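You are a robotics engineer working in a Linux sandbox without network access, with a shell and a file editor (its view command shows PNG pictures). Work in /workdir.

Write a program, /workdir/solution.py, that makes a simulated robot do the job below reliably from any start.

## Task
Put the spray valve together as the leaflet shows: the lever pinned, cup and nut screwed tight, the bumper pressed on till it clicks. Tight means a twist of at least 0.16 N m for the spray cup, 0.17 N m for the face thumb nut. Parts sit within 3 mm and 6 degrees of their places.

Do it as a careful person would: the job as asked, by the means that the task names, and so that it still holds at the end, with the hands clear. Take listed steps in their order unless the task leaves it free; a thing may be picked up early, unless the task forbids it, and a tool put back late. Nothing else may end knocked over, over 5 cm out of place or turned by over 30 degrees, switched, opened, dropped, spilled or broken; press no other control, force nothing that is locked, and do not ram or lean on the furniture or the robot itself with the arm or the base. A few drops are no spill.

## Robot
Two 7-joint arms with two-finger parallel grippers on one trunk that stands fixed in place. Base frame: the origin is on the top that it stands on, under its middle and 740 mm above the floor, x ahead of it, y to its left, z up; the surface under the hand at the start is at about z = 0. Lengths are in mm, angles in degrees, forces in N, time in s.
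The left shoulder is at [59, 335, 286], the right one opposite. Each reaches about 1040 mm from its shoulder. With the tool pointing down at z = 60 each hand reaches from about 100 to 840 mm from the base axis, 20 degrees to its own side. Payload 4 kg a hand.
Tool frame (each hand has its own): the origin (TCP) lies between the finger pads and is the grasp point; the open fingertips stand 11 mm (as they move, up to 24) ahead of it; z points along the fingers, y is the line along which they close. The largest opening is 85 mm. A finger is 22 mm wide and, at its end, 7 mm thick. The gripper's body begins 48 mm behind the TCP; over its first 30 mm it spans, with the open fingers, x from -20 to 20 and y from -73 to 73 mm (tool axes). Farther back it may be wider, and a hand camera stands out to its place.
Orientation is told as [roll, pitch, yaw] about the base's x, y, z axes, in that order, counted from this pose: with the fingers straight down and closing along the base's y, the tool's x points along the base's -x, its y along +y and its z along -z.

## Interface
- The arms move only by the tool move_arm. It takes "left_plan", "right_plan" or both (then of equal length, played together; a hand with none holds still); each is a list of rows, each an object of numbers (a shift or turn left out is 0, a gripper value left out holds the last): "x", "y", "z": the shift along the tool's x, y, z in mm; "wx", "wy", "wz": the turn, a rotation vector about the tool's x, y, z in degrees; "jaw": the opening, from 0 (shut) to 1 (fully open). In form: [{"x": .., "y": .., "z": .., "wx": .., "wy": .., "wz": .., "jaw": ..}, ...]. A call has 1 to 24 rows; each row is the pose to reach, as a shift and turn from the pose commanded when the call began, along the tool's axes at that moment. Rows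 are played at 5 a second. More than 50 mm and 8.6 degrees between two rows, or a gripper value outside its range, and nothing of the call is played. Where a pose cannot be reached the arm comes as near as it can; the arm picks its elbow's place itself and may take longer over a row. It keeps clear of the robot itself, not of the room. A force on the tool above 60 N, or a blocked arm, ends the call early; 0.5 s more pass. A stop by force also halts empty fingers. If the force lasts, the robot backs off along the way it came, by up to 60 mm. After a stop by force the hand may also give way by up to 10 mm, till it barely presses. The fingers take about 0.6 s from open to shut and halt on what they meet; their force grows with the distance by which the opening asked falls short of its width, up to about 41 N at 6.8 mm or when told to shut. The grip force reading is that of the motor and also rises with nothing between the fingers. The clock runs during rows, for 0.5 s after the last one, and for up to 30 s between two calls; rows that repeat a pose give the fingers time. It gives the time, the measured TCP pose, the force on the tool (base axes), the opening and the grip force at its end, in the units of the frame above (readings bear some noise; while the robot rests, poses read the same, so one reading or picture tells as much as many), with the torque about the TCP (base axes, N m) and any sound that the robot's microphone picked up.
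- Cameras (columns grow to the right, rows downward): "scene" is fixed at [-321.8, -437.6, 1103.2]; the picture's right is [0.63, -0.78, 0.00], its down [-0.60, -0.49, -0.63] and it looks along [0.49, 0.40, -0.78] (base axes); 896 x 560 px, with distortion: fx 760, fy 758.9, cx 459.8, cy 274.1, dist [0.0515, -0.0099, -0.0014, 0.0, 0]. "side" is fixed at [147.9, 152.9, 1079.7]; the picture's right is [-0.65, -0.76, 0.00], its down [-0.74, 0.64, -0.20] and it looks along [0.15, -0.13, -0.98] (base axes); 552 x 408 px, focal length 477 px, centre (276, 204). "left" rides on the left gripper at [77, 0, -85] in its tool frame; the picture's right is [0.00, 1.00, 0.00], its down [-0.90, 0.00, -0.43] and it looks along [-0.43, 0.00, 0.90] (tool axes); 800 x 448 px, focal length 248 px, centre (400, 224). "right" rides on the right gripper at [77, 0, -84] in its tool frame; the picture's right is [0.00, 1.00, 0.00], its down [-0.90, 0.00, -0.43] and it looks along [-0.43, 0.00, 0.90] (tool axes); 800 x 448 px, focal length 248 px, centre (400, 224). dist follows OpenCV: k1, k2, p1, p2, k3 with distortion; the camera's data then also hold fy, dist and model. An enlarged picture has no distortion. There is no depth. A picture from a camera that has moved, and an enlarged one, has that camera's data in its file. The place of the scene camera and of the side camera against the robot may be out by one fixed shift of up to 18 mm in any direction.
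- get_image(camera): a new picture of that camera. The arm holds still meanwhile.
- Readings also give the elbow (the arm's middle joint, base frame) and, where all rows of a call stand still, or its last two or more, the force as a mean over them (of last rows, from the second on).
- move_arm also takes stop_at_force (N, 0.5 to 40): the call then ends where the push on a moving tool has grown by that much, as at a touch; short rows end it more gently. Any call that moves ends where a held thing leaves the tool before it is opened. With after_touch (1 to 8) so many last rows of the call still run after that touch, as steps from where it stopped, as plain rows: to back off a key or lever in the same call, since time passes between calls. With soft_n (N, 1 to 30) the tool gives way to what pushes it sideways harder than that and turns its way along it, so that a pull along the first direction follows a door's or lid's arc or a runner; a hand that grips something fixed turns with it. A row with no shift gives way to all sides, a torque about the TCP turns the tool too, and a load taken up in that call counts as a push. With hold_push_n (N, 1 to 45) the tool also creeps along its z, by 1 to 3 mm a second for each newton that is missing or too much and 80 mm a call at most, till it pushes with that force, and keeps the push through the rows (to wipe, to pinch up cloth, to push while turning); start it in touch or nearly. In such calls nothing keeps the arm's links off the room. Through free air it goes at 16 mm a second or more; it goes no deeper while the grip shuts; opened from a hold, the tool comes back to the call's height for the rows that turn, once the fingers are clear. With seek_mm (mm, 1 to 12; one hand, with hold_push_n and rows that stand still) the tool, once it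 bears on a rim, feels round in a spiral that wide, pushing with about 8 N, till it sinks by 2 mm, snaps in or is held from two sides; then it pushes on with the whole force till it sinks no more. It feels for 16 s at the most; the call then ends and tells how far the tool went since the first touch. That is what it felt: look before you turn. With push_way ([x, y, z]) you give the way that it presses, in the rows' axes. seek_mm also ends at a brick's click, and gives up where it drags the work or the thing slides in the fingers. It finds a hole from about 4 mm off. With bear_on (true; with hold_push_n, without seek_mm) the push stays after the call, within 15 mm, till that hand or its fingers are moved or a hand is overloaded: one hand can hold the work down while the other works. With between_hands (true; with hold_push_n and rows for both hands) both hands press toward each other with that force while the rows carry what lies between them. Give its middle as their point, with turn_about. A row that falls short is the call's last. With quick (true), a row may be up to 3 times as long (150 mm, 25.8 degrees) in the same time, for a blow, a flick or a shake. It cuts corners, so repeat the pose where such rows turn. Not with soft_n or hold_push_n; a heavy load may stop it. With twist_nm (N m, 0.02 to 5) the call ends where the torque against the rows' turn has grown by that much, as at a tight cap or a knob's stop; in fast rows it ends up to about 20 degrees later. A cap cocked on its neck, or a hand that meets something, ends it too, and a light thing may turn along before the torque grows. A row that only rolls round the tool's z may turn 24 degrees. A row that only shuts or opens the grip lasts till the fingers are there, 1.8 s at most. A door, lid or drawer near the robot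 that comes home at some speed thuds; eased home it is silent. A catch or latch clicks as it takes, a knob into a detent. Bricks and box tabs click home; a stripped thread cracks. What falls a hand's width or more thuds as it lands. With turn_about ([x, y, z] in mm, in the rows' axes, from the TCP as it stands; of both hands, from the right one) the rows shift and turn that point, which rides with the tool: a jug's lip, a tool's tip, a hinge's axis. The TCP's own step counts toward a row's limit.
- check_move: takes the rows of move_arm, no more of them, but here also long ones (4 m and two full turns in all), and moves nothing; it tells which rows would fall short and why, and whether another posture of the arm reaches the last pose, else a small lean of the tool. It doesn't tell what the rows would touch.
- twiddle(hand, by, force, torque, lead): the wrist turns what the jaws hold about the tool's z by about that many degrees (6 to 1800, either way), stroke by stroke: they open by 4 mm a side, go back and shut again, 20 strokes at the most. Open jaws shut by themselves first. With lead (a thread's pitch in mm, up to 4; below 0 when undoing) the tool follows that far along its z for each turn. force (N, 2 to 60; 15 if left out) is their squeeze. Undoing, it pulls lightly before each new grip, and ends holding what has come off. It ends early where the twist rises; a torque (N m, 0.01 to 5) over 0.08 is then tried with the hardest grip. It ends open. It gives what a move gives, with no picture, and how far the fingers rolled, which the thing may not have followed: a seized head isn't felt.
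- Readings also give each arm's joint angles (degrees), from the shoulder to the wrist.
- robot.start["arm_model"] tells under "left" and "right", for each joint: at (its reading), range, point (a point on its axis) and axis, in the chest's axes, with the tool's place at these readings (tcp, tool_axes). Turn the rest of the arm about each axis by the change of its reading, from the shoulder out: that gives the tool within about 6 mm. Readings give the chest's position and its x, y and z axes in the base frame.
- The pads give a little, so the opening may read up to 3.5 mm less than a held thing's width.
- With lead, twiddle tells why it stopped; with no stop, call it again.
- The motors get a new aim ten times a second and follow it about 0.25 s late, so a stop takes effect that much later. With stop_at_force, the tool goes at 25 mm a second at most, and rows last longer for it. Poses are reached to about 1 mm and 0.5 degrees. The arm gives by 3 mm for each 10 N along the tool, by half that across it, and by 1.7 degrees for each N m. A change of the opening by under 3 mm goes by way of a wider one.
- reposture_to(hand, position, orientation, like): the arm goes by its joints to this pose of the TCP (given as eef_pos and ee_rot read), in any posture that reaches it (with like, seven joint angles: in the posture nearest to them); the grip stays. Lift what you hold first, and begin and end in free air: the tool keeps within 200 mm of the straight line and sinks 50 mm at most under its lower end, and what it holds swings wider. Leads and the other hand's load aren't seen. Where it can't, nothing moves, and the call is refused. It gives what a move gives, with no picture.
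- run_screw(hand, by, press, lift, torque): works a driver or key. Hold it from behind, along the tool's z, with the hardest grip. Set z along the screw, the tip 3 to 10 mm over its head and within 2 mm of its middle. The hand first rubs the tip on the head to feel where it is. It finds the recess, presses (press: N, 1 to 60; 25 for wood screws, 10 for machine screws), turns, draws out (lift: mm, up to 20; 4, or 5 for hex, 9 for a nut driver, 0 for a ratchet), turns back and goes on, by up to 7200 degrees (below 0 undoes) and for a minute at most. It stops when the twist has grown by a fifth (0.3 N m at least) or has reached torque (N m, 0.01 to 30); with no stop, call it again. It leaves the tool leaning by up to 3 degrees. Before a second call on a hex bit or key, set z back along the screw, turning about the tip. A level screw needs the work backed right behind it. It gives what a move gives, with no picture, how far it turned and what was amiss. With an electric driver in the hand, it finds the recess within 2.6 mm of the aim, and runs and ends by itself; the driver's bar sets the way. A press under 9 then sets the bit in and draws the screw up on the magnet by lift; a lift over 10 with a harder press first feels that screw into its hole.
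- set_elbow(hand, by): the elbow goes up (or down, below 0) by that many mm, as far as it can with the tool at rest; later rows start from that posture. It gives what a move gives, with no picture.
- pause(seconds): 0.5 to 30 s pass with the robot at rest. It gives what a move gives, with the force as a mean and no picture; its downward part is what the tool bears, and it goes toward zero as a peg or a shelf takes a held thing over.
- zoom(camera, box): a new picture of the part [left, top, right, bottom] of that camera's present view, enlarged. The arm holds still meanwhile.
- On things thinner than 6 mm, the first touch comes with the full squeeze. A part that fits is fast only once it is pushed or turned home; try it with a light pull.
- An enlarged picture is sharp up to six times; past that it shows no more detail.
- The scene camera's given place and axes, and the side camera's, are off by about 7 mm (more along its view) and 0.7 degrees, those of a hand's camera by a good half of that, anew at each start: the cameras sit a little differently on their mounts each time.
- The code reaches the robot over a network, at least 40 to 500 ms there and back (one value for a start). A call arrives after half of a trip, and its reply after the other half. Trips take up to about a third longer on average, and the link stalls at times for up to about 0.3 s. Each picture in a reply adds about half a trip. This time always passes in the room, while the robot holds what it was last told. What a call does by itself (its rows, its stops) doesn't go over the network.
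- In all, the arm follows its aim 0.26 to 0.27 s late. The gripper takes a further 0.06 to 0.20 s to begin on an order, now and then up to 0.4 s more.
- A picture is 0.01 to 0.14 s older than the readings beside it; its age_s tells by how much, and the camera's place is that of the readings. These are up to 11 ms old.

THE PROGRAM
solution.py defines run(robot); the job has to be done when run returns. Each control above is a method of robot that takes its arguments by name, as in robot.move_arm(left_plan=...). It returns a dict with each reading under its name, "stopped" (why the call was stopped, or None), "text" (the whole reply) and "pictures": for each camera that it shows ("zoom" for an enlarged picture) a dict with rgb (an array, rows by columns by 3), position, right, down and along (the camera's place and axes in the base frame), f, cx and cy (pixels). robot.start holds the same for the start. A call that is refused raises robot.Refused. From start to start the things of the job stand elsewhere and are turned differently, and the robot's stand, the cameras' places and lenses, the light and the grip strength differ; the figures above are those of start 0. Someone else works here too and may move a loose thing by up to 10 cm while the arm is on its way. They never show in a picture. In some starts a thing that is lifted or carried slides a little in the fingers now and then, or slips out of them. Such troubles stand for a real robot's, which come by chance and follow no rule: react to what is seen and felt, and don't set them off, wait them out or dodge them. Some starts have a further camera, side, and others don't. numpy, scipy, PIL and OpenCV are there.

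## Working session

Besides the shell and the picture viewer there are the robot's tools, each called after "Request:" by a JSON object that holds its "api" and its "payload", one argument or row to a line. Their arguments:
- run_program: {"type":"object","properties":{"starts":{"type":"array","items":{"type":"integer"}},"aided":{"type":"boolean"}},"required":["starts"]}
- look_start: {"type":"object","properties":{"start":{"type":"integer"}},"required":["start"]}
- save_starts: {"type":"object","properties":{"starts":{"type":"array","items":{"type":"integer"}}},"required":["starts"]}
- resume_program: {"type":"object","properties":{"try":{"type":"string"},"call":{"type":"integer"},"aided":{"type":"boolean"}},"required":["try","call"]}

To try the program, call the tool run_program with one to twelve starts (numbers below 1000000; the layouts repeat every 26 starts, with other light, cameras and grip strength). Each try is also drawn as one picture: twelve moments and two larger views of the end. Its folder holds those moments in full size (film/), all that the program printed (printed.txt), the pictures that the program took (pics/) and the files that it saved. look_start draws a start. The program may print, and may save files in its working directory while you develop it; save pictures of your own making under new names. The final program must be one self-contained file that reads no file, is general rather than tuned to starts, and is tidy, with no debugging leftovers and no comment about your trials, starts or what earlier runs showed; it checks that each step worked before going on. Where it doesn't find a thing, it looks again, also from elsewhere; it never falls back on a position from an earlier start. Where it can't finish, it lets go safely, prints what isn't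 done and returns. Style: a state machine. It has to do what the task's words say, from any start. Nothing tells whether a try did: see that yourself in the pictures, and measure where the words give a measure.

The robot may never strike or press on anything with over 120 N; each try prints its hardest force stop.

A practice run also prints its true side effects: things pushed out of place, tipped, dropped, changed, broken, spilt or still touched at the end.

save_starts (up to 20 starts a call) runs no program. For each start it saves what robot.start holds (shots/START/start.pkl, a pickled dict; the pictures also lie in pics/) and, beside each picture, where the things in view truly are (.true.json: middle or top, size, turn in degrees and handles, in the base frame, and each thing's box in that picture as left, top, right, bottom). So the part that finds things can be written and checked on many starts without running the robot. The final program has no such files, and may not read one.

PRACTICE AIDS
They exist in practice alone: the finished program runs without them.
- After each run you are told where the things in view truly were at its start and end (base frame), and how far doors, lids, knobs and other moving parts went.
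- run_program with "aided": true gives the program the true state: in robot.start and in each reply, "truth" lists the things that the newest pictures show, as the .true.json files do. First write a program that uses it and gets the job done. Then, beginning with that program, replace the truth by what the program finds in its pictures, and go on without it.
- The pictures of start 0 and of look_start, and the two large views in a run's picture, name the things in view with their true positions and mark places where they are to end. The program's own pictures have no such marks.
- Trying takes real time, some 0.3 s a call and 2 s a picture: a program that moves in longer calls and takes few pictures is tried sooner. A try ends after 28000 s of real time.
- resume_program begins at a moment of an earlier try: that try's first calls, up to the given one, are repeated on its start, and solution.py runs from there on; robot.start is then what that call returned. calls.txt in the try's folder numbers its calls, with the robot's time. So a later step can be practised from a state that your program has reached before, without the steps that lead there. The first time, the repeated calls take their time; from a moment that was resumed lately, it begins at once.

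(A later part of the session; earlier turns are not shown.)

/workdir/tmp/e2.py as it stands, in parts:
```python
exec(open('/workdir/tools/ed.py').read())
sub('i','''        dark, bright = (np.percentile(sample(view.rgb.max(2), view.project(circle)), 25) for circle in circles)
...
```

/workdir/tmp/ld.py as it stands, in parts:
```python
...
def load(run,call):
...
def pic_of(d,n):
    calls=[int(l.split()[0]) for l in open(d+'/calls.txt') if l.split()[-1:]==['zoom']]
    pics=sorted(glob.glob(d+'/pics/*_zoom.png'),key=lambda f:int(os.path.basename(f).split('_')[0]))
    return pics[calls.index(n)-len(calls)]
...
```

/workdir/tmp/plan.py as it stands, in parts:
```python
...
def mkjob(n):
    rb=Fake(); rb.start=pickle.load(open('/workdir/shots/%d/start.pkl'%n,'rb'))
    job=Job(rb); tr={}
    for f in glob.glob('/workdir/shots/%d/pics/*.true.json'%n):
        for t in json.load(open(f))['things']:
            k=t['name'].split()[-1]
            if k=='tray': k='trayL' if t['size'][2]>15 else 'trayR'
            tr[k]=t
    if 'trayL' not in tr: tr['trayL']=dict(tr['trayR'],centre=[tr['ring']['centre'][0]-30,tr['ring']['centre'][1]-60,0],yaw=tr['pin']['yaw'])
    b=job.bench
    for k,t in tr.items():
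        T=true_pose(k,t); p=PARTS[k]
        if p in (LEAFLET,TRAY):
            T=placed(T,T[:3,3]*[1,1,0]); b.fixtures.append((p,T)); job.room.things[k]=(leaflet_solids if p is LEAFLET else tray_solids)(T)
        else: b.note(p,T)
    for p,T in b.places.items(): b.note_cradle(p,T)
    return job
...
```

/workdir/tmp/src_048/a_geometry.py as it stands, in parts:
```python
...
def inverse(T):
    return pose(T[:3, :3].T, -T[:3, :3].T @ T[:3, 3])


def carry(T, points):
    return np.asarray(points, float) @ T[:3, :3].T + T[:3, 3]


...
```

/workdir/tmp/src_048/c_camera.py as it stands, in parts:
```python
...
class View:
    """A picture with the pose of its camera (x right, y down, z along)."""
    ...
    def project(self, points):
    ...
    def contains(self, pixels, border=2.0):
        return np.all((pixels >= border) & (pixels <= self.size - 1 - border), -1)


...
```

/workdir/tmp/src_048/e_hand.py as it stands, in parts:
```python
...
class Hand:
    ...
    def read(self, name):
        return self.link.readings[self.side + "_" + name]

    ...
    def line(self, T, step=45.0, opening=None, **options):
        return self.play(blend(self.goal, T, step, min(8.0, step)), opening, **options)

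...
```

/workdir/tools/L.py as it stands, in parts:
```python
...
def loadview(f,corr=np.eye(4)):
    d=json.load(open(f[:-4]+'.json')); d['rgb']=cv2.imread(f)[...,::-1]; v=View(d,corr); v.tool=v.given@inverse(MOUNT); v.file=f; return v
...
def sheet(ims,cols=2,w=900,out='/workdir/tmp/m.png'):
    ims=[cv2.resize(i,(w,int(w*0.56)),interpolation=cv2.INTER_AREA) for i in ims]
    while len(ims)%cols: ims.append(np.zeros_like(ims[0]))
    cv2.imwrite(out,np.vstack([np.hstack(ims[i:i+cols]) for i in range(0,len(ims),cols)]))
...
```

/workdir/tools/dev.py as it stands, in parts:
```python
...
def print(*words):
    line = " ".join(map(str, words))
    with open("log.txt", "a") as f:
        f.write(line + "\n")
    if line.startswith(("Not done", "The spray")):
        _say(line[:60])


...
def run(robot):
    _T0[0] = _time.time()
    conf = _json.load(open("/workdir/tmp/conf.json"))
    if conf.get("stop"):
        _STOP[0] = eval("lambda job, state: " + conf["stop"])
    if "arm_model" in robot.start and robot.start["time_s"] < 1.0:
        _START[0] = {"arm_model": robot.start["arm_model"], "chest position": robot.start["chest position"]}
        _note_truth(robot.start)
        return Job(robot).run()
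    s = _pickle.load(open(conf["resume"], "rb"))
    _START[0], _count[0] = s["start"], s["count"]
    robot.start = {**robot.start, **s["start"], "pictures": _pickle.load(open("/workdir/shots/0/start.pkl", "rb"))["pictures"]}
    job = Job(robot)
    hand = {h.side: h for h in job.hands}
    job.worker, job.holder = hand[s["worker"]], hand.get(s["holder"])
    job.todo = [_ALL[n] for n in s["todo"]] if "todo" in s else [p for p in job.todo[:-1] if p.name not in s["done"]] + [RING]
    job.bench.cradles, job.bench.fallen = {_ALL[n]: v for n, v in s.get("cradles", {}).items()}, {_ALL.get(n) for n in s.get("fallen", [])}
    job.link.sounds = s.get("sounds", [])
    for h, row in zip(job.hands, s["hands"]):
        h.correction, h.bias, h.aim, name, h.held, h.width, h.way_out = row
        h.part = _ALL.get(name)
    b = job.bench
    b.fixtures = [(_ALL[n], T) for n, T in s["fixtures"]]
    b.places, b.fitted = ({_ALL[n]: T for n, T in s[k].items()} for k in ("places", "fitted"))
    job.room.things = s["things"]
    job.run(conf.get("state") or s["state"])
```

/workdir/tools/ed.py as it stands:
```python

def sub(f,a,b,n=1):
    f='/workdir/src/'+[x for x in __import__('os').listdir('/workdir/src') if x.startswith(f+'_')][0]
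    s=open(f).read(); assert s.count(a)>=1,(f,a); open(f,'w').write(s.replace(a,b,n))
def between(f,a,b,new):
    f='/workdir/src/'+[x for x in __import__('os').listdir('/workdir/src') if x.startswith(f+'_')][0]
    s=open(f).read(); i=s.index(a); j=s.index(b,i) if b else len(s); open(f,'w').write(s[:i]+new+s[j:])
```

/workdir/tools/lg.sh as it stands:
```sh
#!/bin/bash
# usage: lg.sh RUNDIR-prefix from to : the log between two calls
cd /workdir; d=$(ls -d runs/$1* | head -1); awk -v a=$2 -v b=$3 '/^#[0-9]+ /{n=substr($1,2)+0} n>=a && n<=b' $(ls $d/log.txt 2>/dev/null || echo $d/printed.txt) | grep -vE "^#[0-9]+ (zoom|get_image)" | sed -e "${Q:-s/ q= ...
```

```bash
cd /workdir; W=150 tools/lg.sh 049_start1 446 506 | grep -v "rp l"
```

```text
  SEE cup [444, 446] sp=[4,4,2,0,0,0] sup=0.64 merit=0.64 moved=[-0.2,-0.1,-0.8]/[0,0,0] err=[-0.6,1.0,-0.9] tilt=0
  SEE cup [444, 446] sp=[1,1,4,0,0,0] sup=0.68 merit=0.67 moved=[0,0,-1.0]/[0,0,0] err=[-0.6,1.0,-1.0] tilt=0
NOTE cup 0 -0.8
STATE drop_in face gasket call=446 t=1196 real=1971 rest[0,1,175]/0 cup[0,0,191]/0
  PLAN face gasket right cost=28 cam=-110 open=55 tcp=[331.1,-438.6,36.9]
#447 rp r  p=[279.1,-80.7,315.1] r=[0,0,-146] F=[0.1,-0.3,0.4] w=66.7 t=1206
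#448 rp r  p=[353.3,-379.4,107.1] r=[0,0,70] F=[-0.4,-0.4,0.7] w=66.7 t=1210
#449 mv r1  p=[353.5,-379.1,107.2] r=[0,0,70] F=[-0.3,0,-0.6] w=55.1 t=1212
#451 rp r  p=[330.9,-439.4,71.4] r=[0,0,70] F=[-0.1,0.3,0.8] w=55.1 t=1214
  SEE gasket [450, 452] sp=[6,6,4,0,0,0] sup=0.87 merit=0.85 moved=[-1.0,-0.1,-0.2]/[0,0,0] err=[0.1,1.3,-0.6] tilt=0
  SEE gasket [450, 452] sp=[2,2,0,0,0,0] sup=0.86 merit=0.84 moved=[0,-0.1,0]/[0,0,0] err=[0.1,1.3,-0.4] tilt=0
  PLAN face gasket right cost=23 cam=-110 open=55 tcp=[330.1,-438.7,36.9]
#453 mv r6 sf4.0 p=[329.3,-439.1,44.5] r=[0,0,70] F=[-0.6,-0.3,-0.7] w=55.1 t=1222
#454 mv r6 sf4.0 p=[329.2,-439.5,36.5] r=[0,0,70] F=[0.5,0.4,-0.1] w=55.1 t=1224
  SEE gasket [455] sp=[2,2,0,0,0,0] sup=0.79 merit=0.78 moved=[-0.2,-0.3,0]/[0,0,0] err=[-0.2,0.9,-0.4] tilt=0
#456 mv r1  p=[329.4,-439.5,36.7] r=[0,0,70] F=[0.2,0.2,-0.1] w=39.2 t=1226
#457 mv r2 sf8.0 p=[330.4,-441.8,73.0] r=[0,0,70] F=[1.1,0.5,-0.7] w=39.2 t=1229
#458 rp r  p=[253.9,-66.0,334.8] r=[0,0,150] F=[-1.0,0.5,-0.3] w=39.2 t=1233
#459 rp r  p=[254.1,-66.6,264.3] r=[0,0,150] F=[-0.6,-0.5,-0.3] w=39.2 t=1235
  SEE cup [462, 463] sp=[4,4,2,0,0,0] sup=0.47 merit=0.46 moved=[0.1,0,0.3]/[0,0,0] err=[-0.4,1.1,0.2] tilt=0
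  SEE gasket [464, 465] sp=[1,1,1,1,2,1] sup=0.49 merit=0.47 moved=[0.6,-0.4,1.1]/[0.5,-0.1,0] err=[0.1,0.3,-0.2] tilt=1
  SEE gasket [464, 465] sp=[5,1,5,2,6,2] sup=0.50 merit=0.47 moved=[0.6,-0.4,1.1]/[0.7,-0.1,0] err=[0.1,0.3,-0.1] tilt=1
#467 mv r3  p=[278.9,-80.9,254.2] r=[0,0,150] F=[0.3,0.3,0.5] w=39.2 t=1260
#468 mv r6 sf3.0 p=[280.7,-80.5,222.3] r=[0,0,150] F=[1.0,0.5,0.8] w=39.2 t=1262
#469 mv r1  p=[280.0,-81.2,222.8] r=[0,0,150] F=[0.8,0.7,-0.3] w=39.2 t=1263
#470 mv r1  p=[279.1,-80.4,222.7] r=[0,0,150] F=[1.0,0.7,-0.4] w=39.2 t=1264
#471 mv r1  p=[279.2,-80.5,222.8] r=[0,0,150] F=[-1.0,0.5,0.6] w=39.2 t=1265
#472 mv r10 sf3.0 p=[279.4,-80.5,218.7] r=[0,0,150] F=[-0.2,0.4,1.1] w=39.2 t=1267 STOP: row 5 force
#473 mv r5 hold_push=6.0 push_way=[0,0,1.0] seek_mm=3.0 p=[279.8,-80.2,219.0] r=[1,0,153] F=[1.0,-3.0,0.8] w=39.2 t=1277 STOP: stopped in row 5 (right
    TEXT: the right tool went since the first touch: [0.6, 0.6, 0.5]
#474 mv r5 hold_push=6.0 push_way=[0,0,1.0] seek_mm=3.0 p=[279.8,-81.6,218.3] r=[0,0,154] F=[-2.4,-0.8,5.7] w=38.9 t=1294
    TEXT: the right tool went since the first touch: [0, -1.5, -0.1]
#475 mv r5 hold_push=6.0 push_way=[0,0,1.0] seek_mm=3.0 p=[279.9,-80.5,218.6] r=[0,0,155] F=[1.7,-0.6,1.6] w=38.9 t=1301 STOP: stopped in row 5 (right
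    TEXT: the right tool went since the first touch: [-0.4, 1.0, 0.1]
In drop_in: the face gasket does not go into its place
STATE recover face gasket call=475 t=1301 real=2180 rest[0,0,175]/0 cup[0,0,191]/0
#476 mv r4 sf8.0 p=[278.0,-79.3,280.3] r=[0,0,150] F=[-0.1,-0.3,-0.6] w=38.9 t=1304
#477 rp r  p=[360.2,-491.2,375.8] r=[0,0,180] F=[0.3,0,0.5] w=38.9 t=1310
STATE survey face gasket call=477 t=1310 real=2198 rest[0,0,175]/0 cup[0,0,191]/0
#484 rp r  p=[300.3,-230.9,469.5] r=[0,0,0] F=[0,-0.5,0.6] w=38.9 t=1329
STATE drop_in face gasket call=489 t=1329 real=2262 rest[0,0,175]/0 cup[0,0,191]/0
#491 rp r  p=[306.2,-66.2,264.5] r=[0,0,30] F=[-0.2,-0.6,0] w=38.9 t=1358
  SEE cup [493, 494] sp=[4,4,2,0,0,0] sup=0.45 merit=0.41 moved=[0.4,0,-0.1]/[0,0,0] err=[-0.1,1.1,-0.2] tilt=0
  SEE gasket [495, 496] sp=[1,1,1,1,2,1] sup=0.55 merit=0.52 moved=[0.6,0.3,-0.3]/[0.1,-0.4,0] err=[0,1.1,-0.5] tilt=1
  SEE gasket [495, 496] sp=[5,1,5,2,6,2] sup=0.55 merit=0.52 moved=[0.6,0.3,-0.3]/[0.1,-0.4,0] err=[0,1.1,-0.5] tilt=1
#498 mv r3  p=[280.5,-81.3,254.1] r=[1,0,30] F=[0.1,0.2,-0.6] w=38.9 t=1378
#499 mv r6 sf3.0 p=[278.2,-81.6,223.9] r=[1,0,30] F=[-0.1,0.2,-0.3] w=38.9 t=1380
#500 mv r1  p=[280.9,-80.3,224.0] r=[1,0,30] F=[-0.7,0,-0.2] w=38.9 t=1382
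#501 mv r1  p=[279.7,-81.4,222.6] r=[1,0,30] F=[0.8,0.7,-0.1] w=38.9 t=1382
#502 mv r10 sf3.0 p=[280.5,-80.8,218.7] r=[0,0,30] F=[-1.2,-0.9,1.6] w=38.9 t=1384 STOP: row 5 force
#503 mv r5 hold_push=6.0 push_way=[0,0,1.0] seek_mm=3.0 p=[280.3,-82.0,218.9] r=[1,-1,35] F=[-10.1,4.7,5.8] w=38.9 t=1402
    TEXT: the right tool went since the first touch: [0, -1.1, 0.2]
#504 mv r5 hold_push=6.0 push_way=[0,0,1.0] seek_mm=3.0 p=[274.2,-87.0,219.7] r=[0,-2,32] F=[-3.1,-0.9,8.5] w=38.9 t=1412
    TEXT: the right tool went since the first touch: [-6.3, -4.9, 1.1]
#505 mv r5 hold_push=6.0 push_way=[0,0,1.0] seek_mm=3.0 p=[273.9,-84.6,219.9] r=[0,-2,30] F=[-3.2,0,5.0] w=38.9 t=1429
    TEXT: the right tool went since the first touch: [-0.2, 2.4, 0]
In drop_in: the face gasket does not go into its place
STATE recover face gasket call=505 t=1429 real=2470 rest[1,0,175]/0 cup[0,0,191]/0
#506 mv r4 sf8.0 p=[281.2,-80.7,282.3] r=[0,-1,30] F=[0.3,0.3,0.1] w=38.9 t=1433
```

```bash
cd /workdir; W=170 tools/lg.sh 049_start2 407 500 | grep -v "rp r" | head -70; grep -n "strainer" runs/049_start2/log.txt | head -12 | cut -c1-150
```

```text
#407 mv r4 sf8.0 p=[281.2,69.9,104.1] r=[28,62,-64] F=[-0.8,0.6,0.4] w=23.8 t=1026
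    TEXT: right hand out of reach, approached as far as the arm can: row 4 (row 4: joint 4 at its end (1 is at the shoulder); short by 13.0 mm and 0 degrees)
  SEE lever [408] sp=[2,2,2,0,0,8] sup=0.74 merit=0.61 moved=[-2.1,-0.5,-1.0]/[0,0,-1.9] err=[-0.7,-0.3,0.6] tilt=2
STATE drop_in mesh strainer call=408 t=1026 real=1786 leve[46,0,104]/2 pin[38,-7,158]/90
  PLAN mesh strainer left cost=90 cam=23 open=25 tcp=[286.0,783.1,27.8]
#412 rp l  p=[226.6,757.1,104.4] r=[0,0,-157] F=[-0.4,0.2,-0.5] w=0.1 t=1054
#413 mv l1  p=[226.7,757.0,104.0] r=[0,0,-157] F=[-0.1,-0.4,0.3] w=25.0 t=1055
#415 rp l  p=[285.2,784.5,77.5] r=[0,0,-157] F=[-5.0,-2.6,15.7] w=25.1 t=1057
In drop_in: the left arm was stopped on its way
STATE recover mesh strainer call=415 t=1057 real=1826 leve[46,0,104]/2 pin[38,-7,158]/90
#416 rp l  p=[360.0,489.6,375.7] r=[0,0,180] F=[0,-0.4,0.4] w=24.8 t=1060
STATE survey mesh strainer call=416 t=1060 real=1830 leve[46,0,104]/2 pin[38,-7,158]/90
#417 rp l  p=[300.5,229.3,469.7] r=[0,0,0] F=[0.2,-0.5,-0.6] w=24.8 t=1068
  FIND mesh strainer 0.08 [190,90,25] truth ([-5.0, 287.0, 7.0], 0)
#430 rp l  p=[400.1,119.6,430.0] r=[0,0,180] F=[-0.1,-0.1,-0.5] w=24.8 t=1125
#436 rp l  p=[359.5,490.3,375.8] r=[0,0,-180] F=[0,1.0,0] w=24.8 t=1132
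  FIND mesh strainer 0.12 [182,207,7] truth ([-5.0, 287.0, 7.0], 0)
#444 rp l  p=[199.7,89.6,379.8] r=[0,0,130] F=[0.6,0.7,-0.6] w=24.8 t=1148
#450 rp l  p=[359.5,490.0,375.1] r=[0,0,-180] F=[-0.8,0.3,0.6] w=24.8 t=1154
  FIND mesh strainer 0.12 [-5,286,7] truth ([-5.0, 287.0, 7.0], 0)
#457 rp l  p=[479.5,440.4,439.8] r=[0,0,0] F=[0.1,-0.4,0.2] w=24.8 t=1184
  FIND mesh strainer 0.17 [318,785,7] truth ([-5.0, 287.0, 7.0], 0)
#469 rp l  p=[290.2,559.7,399.3] r=[0,0,-170] F=[0.8,-0.4,0.1] w=24.8 t=1210
  FIND mesh strainer 0.16 [320,777,7] truth ([-5.0, 287.0, 7.0], 0)
STATE check_seat mesh strainer call=480 t=1222 real=2082 pin[38,-7,158]/90 stra[-222,149,7]/0
#482 rp l  p=[280.5,148.9,279.3] r=[0,0,10] F=[-0.4,-0.3,0.5] w=24.8 t=1236
#484 rp l  p=[217.0,138.1,243.3] r=[0,0,10] F=[-0.9,-0.1,-0.4] w=24.8 t=1238
  SEE body [483, 485] sp=[4,4,2,0,0,3] sup=0.70 merit=0.67 moved=[-0.1,0.2,0.1]/[0,0,-0.2] err=[0,0.3,0.1] tilt=0 dyaw=0
  SEE strainer [483, 485] sp=[1,1,4,0,0,0] sup=0.38 merit=0.13 moved=[-0.6,0,0.5]/[0,0,0] err=[221.4,-148.7,157.2] tilt=0
NOTE stra 0.6 1.5
STATE drop_in flow restrictor call=485 t=1238 real=2103 pin[38,-7,158]/90 stra[-222,149,7]/0
  PLAN flow restrictor left cost=23 cam=-120 open=29 tcp=[362.3,257.8,32.8]
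#486 rp l  p=[395.1,313.8,103.6] r=[0,0,60] F=[1.0,0.2,0] w=24.8 t=1246
#487 mv l1  p=[394.9,313.8,103.8] r=[0,0,60] F=[0.4,-0.4,-0.6] w=29.0 t=1247
#489 rp l  p=[362.3,257.9,69.7] r=[0,0,60] F=[-0.5,-0.5,-0.5] w=29.0 t=1250
  SEE restrictor [488, 490] sp=[6,6,4,0,0,0] sup=0.71 merit=0.70 moved=[0.3,-1.6,0]/[0,0,0] err=[-0.3,0.1,-0.2] tilt=0
  PLAN flow restrictor left cost=17 cam=-120 open=29 tcp=[362.7,256.1,32.8]
#491 mv l6 sf4.0 p=[362.7,256.1,39.8] r=[0,0,60] F=[0.7,-0.7,0.1] w=29.0 t=1254
#492 mv l5 sf4.0 p=[362.9,256.1,33.8] r=[0,0,60] F=[0.1,-0.3,-0.3] w=29.0 t=1256
  SEE restrictor [493] sp=[2,2,0,0,0,0] sup=0.67 merit=0.66 moved=[0,-0.1,0]/[0,0,0] err=[-0.4,0,-0.2] tilt=0
#494 mv l1  p=[363.0,256.3,34.0] r=[0,0,60] F=[0.2,-0.5,-0.1] w=12.7 t=1258
#495 mv l2 sf8.0 p=[363.0,256.1,70.2] r=[0,0,60] F=[0.6,-0.1,-0.4] w=12.7 t=1260
#496 rp l  p=[362.9,256.3,140.0] r=[0,0,60] F=[-0.8,-0.4,0.1] w=12.7 t=1262
#497 rp l  p=[243.2,123.2,254.6] r=[0,0,-30] F=[-0.2,0.2,0.4] w=12.7 t=1266
  SEE body [499, 500] sp=[4,4,2,0,0,3] sup=0.63 merit=0.51 moved=[-0.2,-0.1,0.1]/[0,0,0.3] err=[-0.3,0.1,0.1] tilt=0 dyaw=0.4
18:  FIND mesh strainer 0.13 [234,28,25] truth ([-5.0, 287.0, 7.0], 0)
34:  FIND mesh strainer 0.11 [-7,287,7] truth ([-5.0, 287.0, 7.0], 0)
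49:  FIND mesh strainer 0.13 [-5,286,7] truth ([-5.0, 287.0, 7.0], 0)
62:  FIND mesh strainer 0.09 [318,750,7] truth ([-5.0, 287.0, 7.0], 0)
75:  FIND mesh strainer 0.08 [201,314,11] truth ([-5.0, 287.0, 7.0], 0)
115:  FIND mesh strainer 0.12 [185,296,11] truth ([-5.0, 287.0, 7.0], 0)
130:  FIND mesh strainer 0.13 [-5,285,7] truth ([-5.0, 287.0, 7.0], 0)
145:  FIND mesh strainer 0.09 [1,277,7] truth ([-5.0, 287.0, 7.0], 0)
158:  FIND mesh strainer 0.19 [297,788,7] truth ([-5.0, 287.0, 7.0], 0)
171:  FIND mesh strainer 0.17 [298,783,7] truth ([-5.0, 287.0, 7.0], 0)
524:STATE drop_in mesh strainer call=408 t=1026 real=1786 leve[46,0,104]/2 pin[38,-7,158]/90
525:  PLAN mesh strainer left cost=90 cam=23 open=25 tcp=[286.0,783.1,27.8] (0.8s)
```

```bash
cd /workdir; sed -n 85,200p src/i_finding.py; grep -n "def mosaic" -A22 src/c_camera.py; grep -n "def likeness" -A32 src/*.py | cut -d- -f3-
```

```text
class Chart:
    """A view redrawn as if its camera had looked straight down, ready to be searched; pixel: its size on the table."""
    BORDER = 100

    def __init__(self, view, pixel):
        self.eye, self.pixel = view.eye, pixel
        corners = view.on_level(np.array([(0, 0), (0, 1), (1, 0), (1, 1)]) * view.size, 0.0)[:, :2]
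        self.low = np.maximum(corners.min(0), self.eye[:2] - self.eye[2] * 1.1)
        high = np.minimum(corners.max(0), self.eye[:2] + self.eye[2] * 1.1)
        x, y = np.meshgrid(*(np.arange(a, b, pixel, dtype=np.float32) for a, b in zip(self.low, high)))
        pixels = view.project(np.stack([x, y, 0 * x], -1)).astype(np.float32)
        self.inside = view.contains(pixels)
        soft = cv2.GaussianBlur(view.rgb, (0, 0), max(0.4 * pixel * view.focal[0] / self.eye[2], 0.3))
        rgb = cv2.remap(soft, pixels, None, cv2.INTER_LINEAR, borderMode=cv2.BORDER_REPLICATE)
        maps = (*Edges(rgb, 0.8).nearness(3.0), *paint_maps(rgb))
        self.maps = np.array([np.pad(np.uint8(255.0 * m * self.inside), self.BORDER) for m in maps])

    def template(self, part, T):
        """Points that stand for a part seen from above: on edges (with their normals), then on paints; their weights."""
        above = View({"position": part.centre(T) * [1, 1, 0] + self.eye[2] * Z, "right": X, "down": -Y, "along": -Z,
                      "f": 100.0, "cx": 200.0, "cy": 200.0, "rgb": np.zeros((400, 400, 3))})
        points, directions, weights, _ = contour(part.shape, T, above, part.radius / 25.0)
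        keep = np.linspace(0, len(points) - 1, min(len(points), 72)).astype(int)
        normals = np.array([bearing(d) + 90.0 for d in directions[keep] @ T[:3, :3].T])
        spots, paints, gaps = surface(part, T, above.eye, 13)
        index, paint, shares = paint_tests(paints, gaps)
        weights = np.concatenate([weights[keep] / weights[keep].sum(), 0.6 * shares]) / 1.6 / 255.0
        return np.vstack([carry(T, points[keep]), spots[index]]), normals, Edges.BINS + paint, weights.astype(np.float32)

    def scan(self, part, rest, allowed, count=4):
        """The likeliest poses of a part that lies so, with scores; allowed tells of places whether it may be there."""
        rest = shift(*-part.centre(rest)[:2], np.mean(part.levels)) @ rest
        points, normals, paints, weights = self.template(part, rest)
        gains = self.eye[2] / (self.eye[2] - points[:, 2:]) / self.pixel
        wanted = self.inside.copy()
        for paint in np.unique(paints[paints >= Edges.BINS + PAINTS.index("black")]):
            found = cv2.erode(self.maps[paint], np.ones((2, 2)))[self.BORDER:-self.BORDER, self.BORDER:-self.BORDER]
            wanted &= cv2.dilate(found, np.ones((2 * int(part.radius / self.pixel) + 1,) * 2)) > 128
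        cells = np.argwhere(wanted[::2, ::2])
        places = self.eye[:2] + (self.low + 2 * self.pixel * cells[:, ::-1] - self.eye[:2]) / gains.mean() / self.pixel
        free = allowed(np.column_stack([places, np.full(len(places), part.centre(rest)[2])]))
        cells, places = cells[free], places[free]
        if not len(cells):
            return []
        yaws = np.arange(*part.yaws, np.degrees(2.5 * self.pixel / part.radius)) if part.has_yaw(rest) else [0.0]
        strides = np.array([1, self.maps.shape[2]])
        offsets = np.array([np.round(carry(turn(Z, yaw), points)[:, :2] * gains).astype(int) @ strides + self.maps[0].size
                            * np.concatenate([np.round((normals + yaw) / 180.0 * Edges.BINS).astype(int) % Edges.BINS, paints])
                            for yaw in yaws])

        def rate(batch, some):
            bases = (batch[:, None] - self.eye[:2]) * gains[some] + (self.eye[:2] - self.low) / self.pixel + self.BORDER
            bases = np.round(bases).astype(int) @ strides
            return np.stack([self.maps.take(bases + offset[some], mode="clip").astype(np.float32) @ weights[some]
                             for offset in offsets], 1)

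        rough = np.concatenate([rate(places[k:k + 2000], slice(0, None, 5)).max(1) for k in range(0, len(places), 2000)])
        shortlist = np.argsort(-rough)[:2500]
        scores, chosen = rate(places[shortlist], slice(None)), []
        for k in np.argsort(-scores.max(1))[:400]:
            T = shift(*places[shortlist[k]]) @ turn(Z, yaws[scores[k].argmax()]) @ rest
            if len(chosen) < count and all(norm(part.centre(T) - part.centre(U)) > 7.0 * self.pixel for _, U in chosen):
                chosen.append((float(scores[k].max()), T))
        return chosen


class Survey:
    """Some views of the table from above, in which parts are sought."""

    def __init__(self, views):
        self.views, self.charts = views, {}

    def candidates(self, part, rests, allowed, known):
        """Rows of (score, view, pose), the best first; known: parts with their poses, which hide what is behind them."""
        pixel = 0.8 if part.radius < 22.0 or part.round_about is Z else 1.6 if part.radius < 100.0 else 3.2
        found = []
        for view in self.views:
            if (view, pixel) not in self.charts:
                self.charts[view, pixel] = Chart(view, pixel)
            covered = np.zeros(view.size[::-1], np.uint8)
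            for other, T in known:
                for outline in other.hulls:
                    if other is part or carry(T, outline)[:, 2].max() > (20.0 if other.radius > 100.0 else 0.0):
                        cv2.fillConvexPoly(covered, cv2.convexHull(view.project(carry(T, outline)).astype(np.int32)), 1)

            def free(places):
                return allowed(places) & (sample(covered, view.project(places)) == 0)

            found += [(score, view, T) for rest in rests for score, T in self.charts[view, pixel].scan(part, rest, free)]
        return sorted(found, key=lambda row: -row[0]), pixel

    def find(self, part, allowed, known, rests=None):
        """The best sighting of a part: its merit, its pose and the view."""
        best = 0.0, None, None
        found, pixel = self.candidates(part, rests or part.rests[:1], allowed, known)
        for score, view, T in found[:5]:
            if score < 0.8 * found[0][0]:
                break
            for yaw in (0.0, 180.0) if part.has_yaw(T) and np.ptp(part.yaws) > 180.0 else (0.0,):
                frame = shift(*part.centre(T))
                U = about(frame, turn(Z, yaw)) @ T
                spans = [2 * pixel, 2 * pixel, np.ptp(part.levels) / 2, 0, 0, part.has_yaw(T) * 150.0 * pixel / part.radius]
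                window = view.around(carry(U, part.skin), 30)
                window.paints = paint_maps(window.rgb, view.rgb)
                fit = Fit(part.shape, U, [window], spans, frame, grain=max(0.6, 0.4 * pixel))
                merit = fit.support * likeness(part, fit.pose, [window])
                best = max(best, (merit, fit.pose, view), key=lambda row: row[0])
        return best
82:def mosaic(wide, tiles):
83-    """One fine view, made of a wide one and enlarged tiles of it; each tile has an exposure of its own."""
84-    whole = wide.window((130, 0), (670, 345), tiles[0].focal[0] / wide.focal[0])
85-    for tile in tiles:
86-        gain = whole.focal / tile.focal
87-        warp = np.column_stack([np.diag(gain), whole.centre - gain * tile.centre])
88-        cover = cv2.warpAffine(np.ones(tile.rgb.shape[:2], np.uint8), warp, tuple(whole.size), flags=cv2.INTER_NEAREST) > 0
89-        fine = cv2.warpAffine(tile.rgb, warp, tuple(whole.size), borderMode=cv2.BORDER_REPLICATE)[cover]
90-        exposure = np.median((whole.rgb[cover][::7] + 1.0) / (fine[::7] + 1.0), axis=0)
91-        whole.rgb[cover] = np.clip(fine * exposure + 0.5, 0, 255)
92-    return whole
src/i_finding.py:60:def likeness(part, T, views, scenery=()):
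    """How well the colours in some views agree with the part at a pose (1 at best); a view counts by how much it shows."""
    scores, shares = [1.0], [1e-4]
    for view in views:
        points, paints, gaps = surface(part, T, view.eye)
        seen = view.contains(view.project(points)) & ~hidden(points, view.eye, [*scenery, *fingers_in(view)])
        if np.any(paints[seen] >= 0):
            index, paint, weights = paint_tests(paints[seen], gaps[seen])
            values = np.array([sample(image, view.project(points[seen])) for image in view.paints])
            scores.append(max(values[paint, index] @ weights, 0.0))
            shares.append(seen[paints >= 0].mean() ** 2)
    return float(np.average(scores, weights=shares))


def seems_reversed(part, T, views):
    """Whether the dark marks of a part's top are missing there, or are seen at its bottom."""
    votes = 0.0
    for view in views:
        facing = unit(view.eye - part.centre(T)) @ T[:3, 2]
        circles = [carry(T, [radius * heading(a) + (facing > 0) * part.high[2] * Z for a in range(0, 360, 4)]) for radius in MARKS[part]]
        shades = [sample(view.rgb.max(2), view.project(circle)) for circle in circles]
        votes += facing ** 3 * np.clip(0.75 - np.percentile(shades[0], 25) / max(np.percentile(shades, 75), 1.0), -0.2, 0.2)
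    return votes < 0.0


class Chart:
    """A view redrawn as if its camera had looked straight down, ready to be searched; pixel: its size on the table."""
    BORDER = 100

    def __init__(self, view, pixel):
        self.eye, self.pixel = view.eye, pixel
        corners = view.on_level(np.array([(0, 0), (0, 1), (1, 0), (1, 1)]) * view.size, 0.0)[:, :2]
        self.low = np.maximum(corners.min(0), self.eye[:2] - self.eye[2] * 1.1)
```

```bash
cd /workdir/tmp; cat > q.py <<'EOF'
exec(open('ld.py').read())
d='/workdir/runs/049_start2'
fs=sorted(glob.glob(d+'/pics/*.png'),key=lambda f:int(os.path.basename(f).split('_')[0]))
calls=[(int(l.split()[0]),l.split()[-1]) for l in open(d+'/calls.txt') if l.split()[-1:] in (['zoom'],['get_image'])]
ims=[]
for n,k in calls:
    if k=='zoom' and 416<n<480:
        v=loadview(pic_of(d,n)); p=v.project(np.array([-5,287,7.]))
        if v.contains(p) and carry(inverse(v.pose),np.array([-5,287,7.]))[2]>0: print(n,p,v.eye); im=v.rgb[...,::-1].copy(); cv2.circle(im,tuple(map(int,p)),30,(0,0,255),1); ims.append(im)
sheet(ims[:4],2,700)
EOF
python q.py
```

```text
Traceback (most recent call last):
  File "/workdir/tmp/q.py", line 10, in <module>
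    sheet(ims[:4],2,700)
    ~~~~~^^^^^^^^^^^^^^^
  File "/workdir/tools/L.py", line 21, in sheet
    cv2.imwrite(out,np.vstack([np.hstack(ims[i:i+cols]) for i in range(0,len(ims),cols)]))
                    ~~~~~~~~~^^^^^^^^^^^^^^^^^^^^^^^^^^^^^^^^^^^^^^^^^^^^^^^^^^^^^^^^^^^^
ValueError: need at least one array to concatenate
```

View /workdir/tmp/m.png

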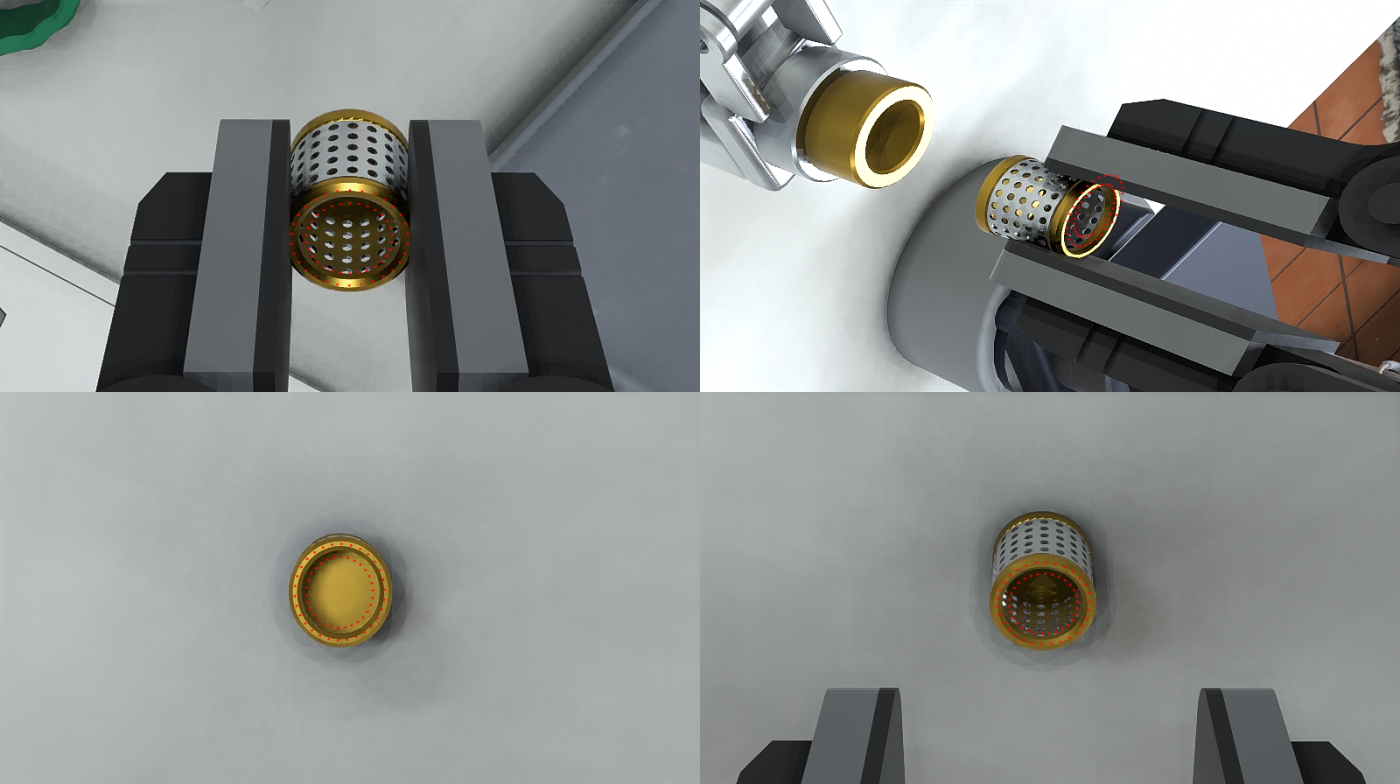

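```bash
cd /workdir/tmp; cat > q.py <<'EOF'
exec(open('ld.py').read())
ims=[]
for n in range(13):
    st=pickle.load(open('/workdir/shots/%d/start.pkl'%n,'rb'))
    tr={}
    for f in glob.glob('/workdir/shots/%d/pics/*.true.json'%n):
        for t in json.load(open(f))['things']: tr[t['name'].split()[-1]]=t
    x,y=np.meshgrid(np.arange(900,-300,-5.),np.arange(1000,-1000,-5.),indexing='ij')
    P=np.stack([x,y,0*x],-1); out=np.zeros(P.shape,np.uint8)
    for cam in ('scene','left','right'):
        v=View(st['pictures'][cam]); px=v.project(P).astype(np.float32); ok=v.contains(px)&(carry(inverse(v.pose),P)[...,2]>0)
        im=cv2.remap(v.rgb,px,None,cv2.INTER_LINEAR)
        if cam!='scene': ok&=(px[...,1]<300)&(out.sum(2)==0)
        out[ok]=im[ok]
    out=out[...,::-1].copy()
    L=tr['leaflet']['centre']
    for d in (-600,600): cv2.line(out,(int((1000-L[1]-d)/5),0),(int((1000-L[1]-d)/5),240),(0,0,255),1)
    cv2.line(out,(0,int((900-L[0]+700)/5)),(400,int((900-L[0]+700)/5)),(0,0,255),1)
    cv2.putText(out,str(n),(5,20),0,0.7,(0,255,255),2); ims.append(out)
ims=ims[:12]
cv2.imwrite('m.png',np.vstack([np.hstack(ims[i:i+3]) for i in range(0,12,3)]))
EOF
python q.py
```

```text
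Traceback (most recent call last):
  File "/workdir/tmp/q.py", line 11, in <module>
    v=View(st['pictures'][cam]); px=v.project(P).astype(np.float32); ok=v.contains(px)&(carry(inverse(v.pose),P)[...,2]>0)
  File "<string>", line 225, in __init__
ValueError: The truth value of an array with more than one element is ambiguous. Use a.any() or a.all()
```

View /workdir/tmp/m.png

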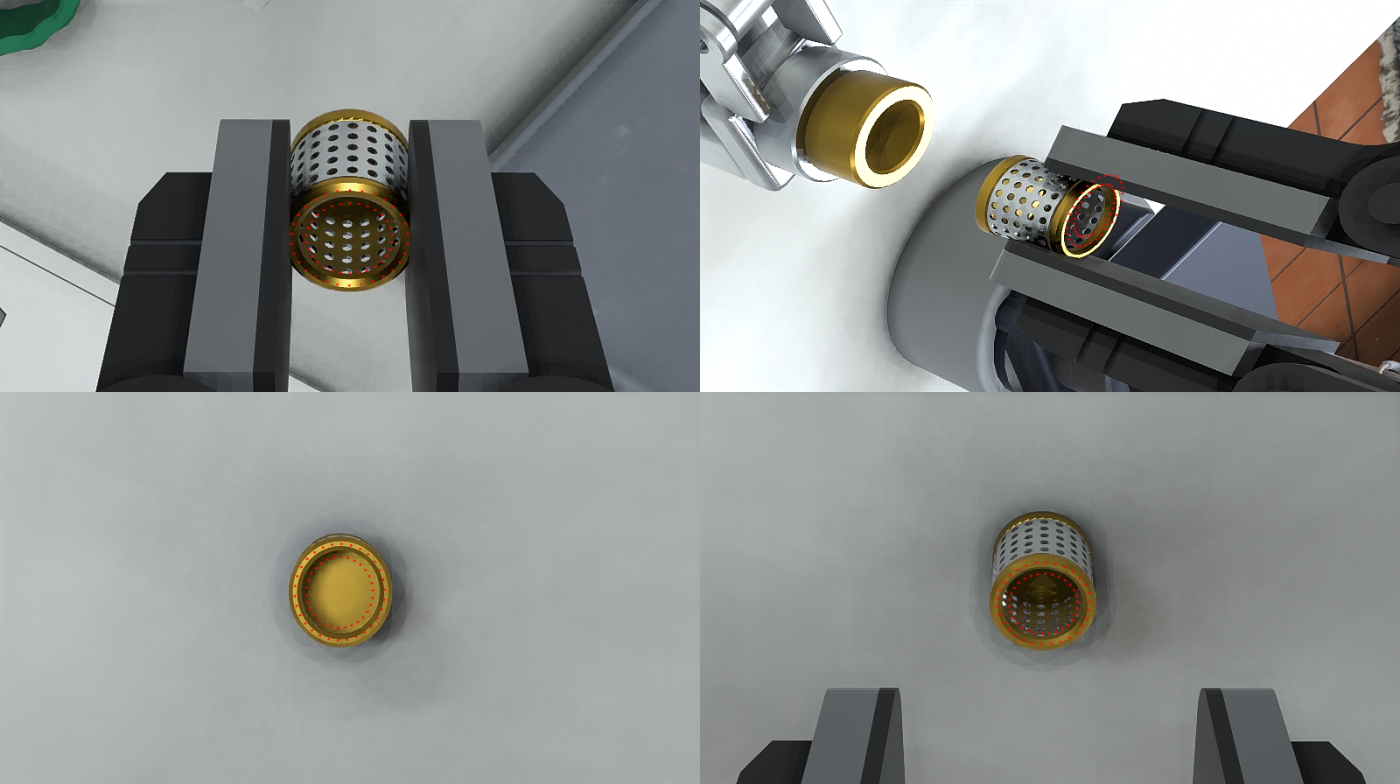

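```bash
cd /workdir/tmp; sed -n 1,45p ../src/c_camera.py; python - <<'EOF'
import pickle
for n in range(13):
    st=pickle.load(open('/workdir/shots/%d/start.pkl'%n,'rb'))
    print(n,{c:(p['rgb'].shape[:2],round(p['f']),type(p.get('dist')).__name__) for c,p in st['pictures'].items()})
EOF
```

```text
# ----------------------------------------------------------------- cameras

MOUNT = shift(76.8, 0.0, -84.6) @ turn(Y, -25.5) @ turn(Z, 90.0)
FOCAL, WIDTH, HEIGHT = 248.1, 800, 448


class View:
    """A picture with the pose of its camera (x right, y down, z along)."""

    def __init__(self, picture, correction=np.eye(4)):
        axes = np.array([picture["right"], picture["down"], picture["along"]], float).T
        u, _, vt = np.linalg.svd(axes)
        self.given = pose(u @ vt, picture["position"])
        self.pose = self.given @ correction
        self.rgb = np.ascontiguousarray(picture["rgb"], dtype=np.uint8)
        self.focal = np.array([picture["f"], picture.get("fy", picture["f"])], float)
        self.centre = np.array([picture["cx"], picture["cy"]], float) - 0.5
        self.distortion = np.array(picture.get("dist") or np.zeros(5), float)
        self.size = np.array(self.rgb.shape[1::-1])
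        self.tool, self.opening = None, None

    @property
    def eye(self):
        return self.pose[:3, 3]

    def paints(self):
        return paint_maps(self.rgb)

    def window(self, low, high, zoom=1.0):
        """The part of this view between two corners (in pixels), enlarged."""
        low, high = (np.clip(np.round(corner), 0, self.size).astype(int) for corner in (low, high))
        view = copy.copy(self)
        view.__dict__.pop("paints", None)
        view.size = np.round((high - low) * zoom).astype(int)
        view.rgb = cv2.resize(self.rgb[low[1]:high[1], low[0]:high[0]], tuple(view.size), interpolation=cv2.INTER_CUBIC)
        gain = view.size / (high - low)
        view.focal, view.centre = self.focal * gain, (self.centre - low + 0.5) * gain - 0.5
        return view

    def around(self, points, margin):
        """The window that holds some points and a margin in pixels."""
        pixels = np.clip(self.project(points), 0, self.size)
0 {'scene': ((560, 896), 760, 'ndarray'), 'right': ((448, 800), 248, 'NoneType'), 'left': ((448, 800), 248, 'NoneType'), 'side': ((408, 552), 477, 'NoneType')}
1 {'scene': ((560, 896), 760, 'ndarray'), 'right': ((448, 800), 248, 'NoneType'), 'left': ((448, 800), 248, 'NoneType'), 'side': ((408, 552), 470, 'NoneType')}
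2 {'scene': ((560, 896), 559, 'ndarray'), 'right': ((448, 800), 248, 'NoneType'), 'left': ((448, 800), 248, 'NoneType'), 'side': ((408, 552), 560, 'NoneType')}
3 {'scene': ((560, 896), 531, 'ndarray'), 'right': ((448, 800), 248, 'NoneType'), 'left': ((448, 800), 248, 'NoneType'), 'side': ((408, 552), 528, 'NoneType')}
4 {'scene': ((560, 896), 654, 'ndarray'), 'right': ((448, 800), 248, 'NoneType'), 'left': ((448, 800), 248, 'NoneType'), 'side': ((408, 552), 491, 'NoneType')}
5 {'scene': ((560, 896), 603, 'ndarray'), 'right': ((448, 800), 248, 'NoneType'), 'left': ((448, 800), 248, 'NoneType'), 'side': ((408, 552), 509, 'NoneType')}
6 {'scene': ((560, 896), 539, 'ndarray'), 'right': ((448, 800), 248, 'NoneType'), 'left': ((448, 800), 248, 'NoneType'), 'side': ((408, 552), 430, 'NoneType')}
7 {'scene': ((560, 896), 611, 'ndarray'), 'right': ((448, 800), 248, 'NoneType'), 'left': ((448, 800), 248, 'NoneType'), 'side': ((408, 552), 500, 'NoneType')}
8 {'scene': ((560, 896), 564, 'ndarray'), 'right': ((448, 800), 248, 'NoneType'), 'left': ((448, 800), 248, 'NoneType'), 'side': ((408, 552), 433, 'NoneType')}
9 {'scene': ((560, 896), 660, 'ndarray'), 'right': ((448, 800), 248, 'NoneType'), 'left': ((448, 800), 248, 'NoneType'), 'side': ((408, 552), 543, 'NoneType')}
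10 {'scene': ((560, 896), 756, 'ndarray'), 'right': ((448, 800), 248, 'NoneType'), 'left': ((448, 800), 248, 'NoneType'), 'side': ((408, 552), 560, 'NoneType')}
11 {'scene': ((560, 896), 760, 'ndarray'), 'right': ((448, 800), 248, 'NoneType'), 'left': ((448, 800), 248, 'NoneType'), 'side': ((408, 552), 478, 'NoneType')}
12 {'scene': ((560, 896), 550, 'ndarray'), 'right': ((448, 800), 248, 'NoneType'), 'left': ((448, 800), 248, 'NoneType'), 'side': ((408, 552), 560, 'NoneType')}
```

```bash
cd /workdir/tmp; python - <<'EOF'
exec(open('/workdir/tools/ed.py').read())
sub('c','np.array(picture.get("dist") or np.zeros(5), float)','np.zeros(5) if picture.get("dist") is None else np.array(picture["dist"], float)')
EOF
python q.py && echo done
```

```text
done
```

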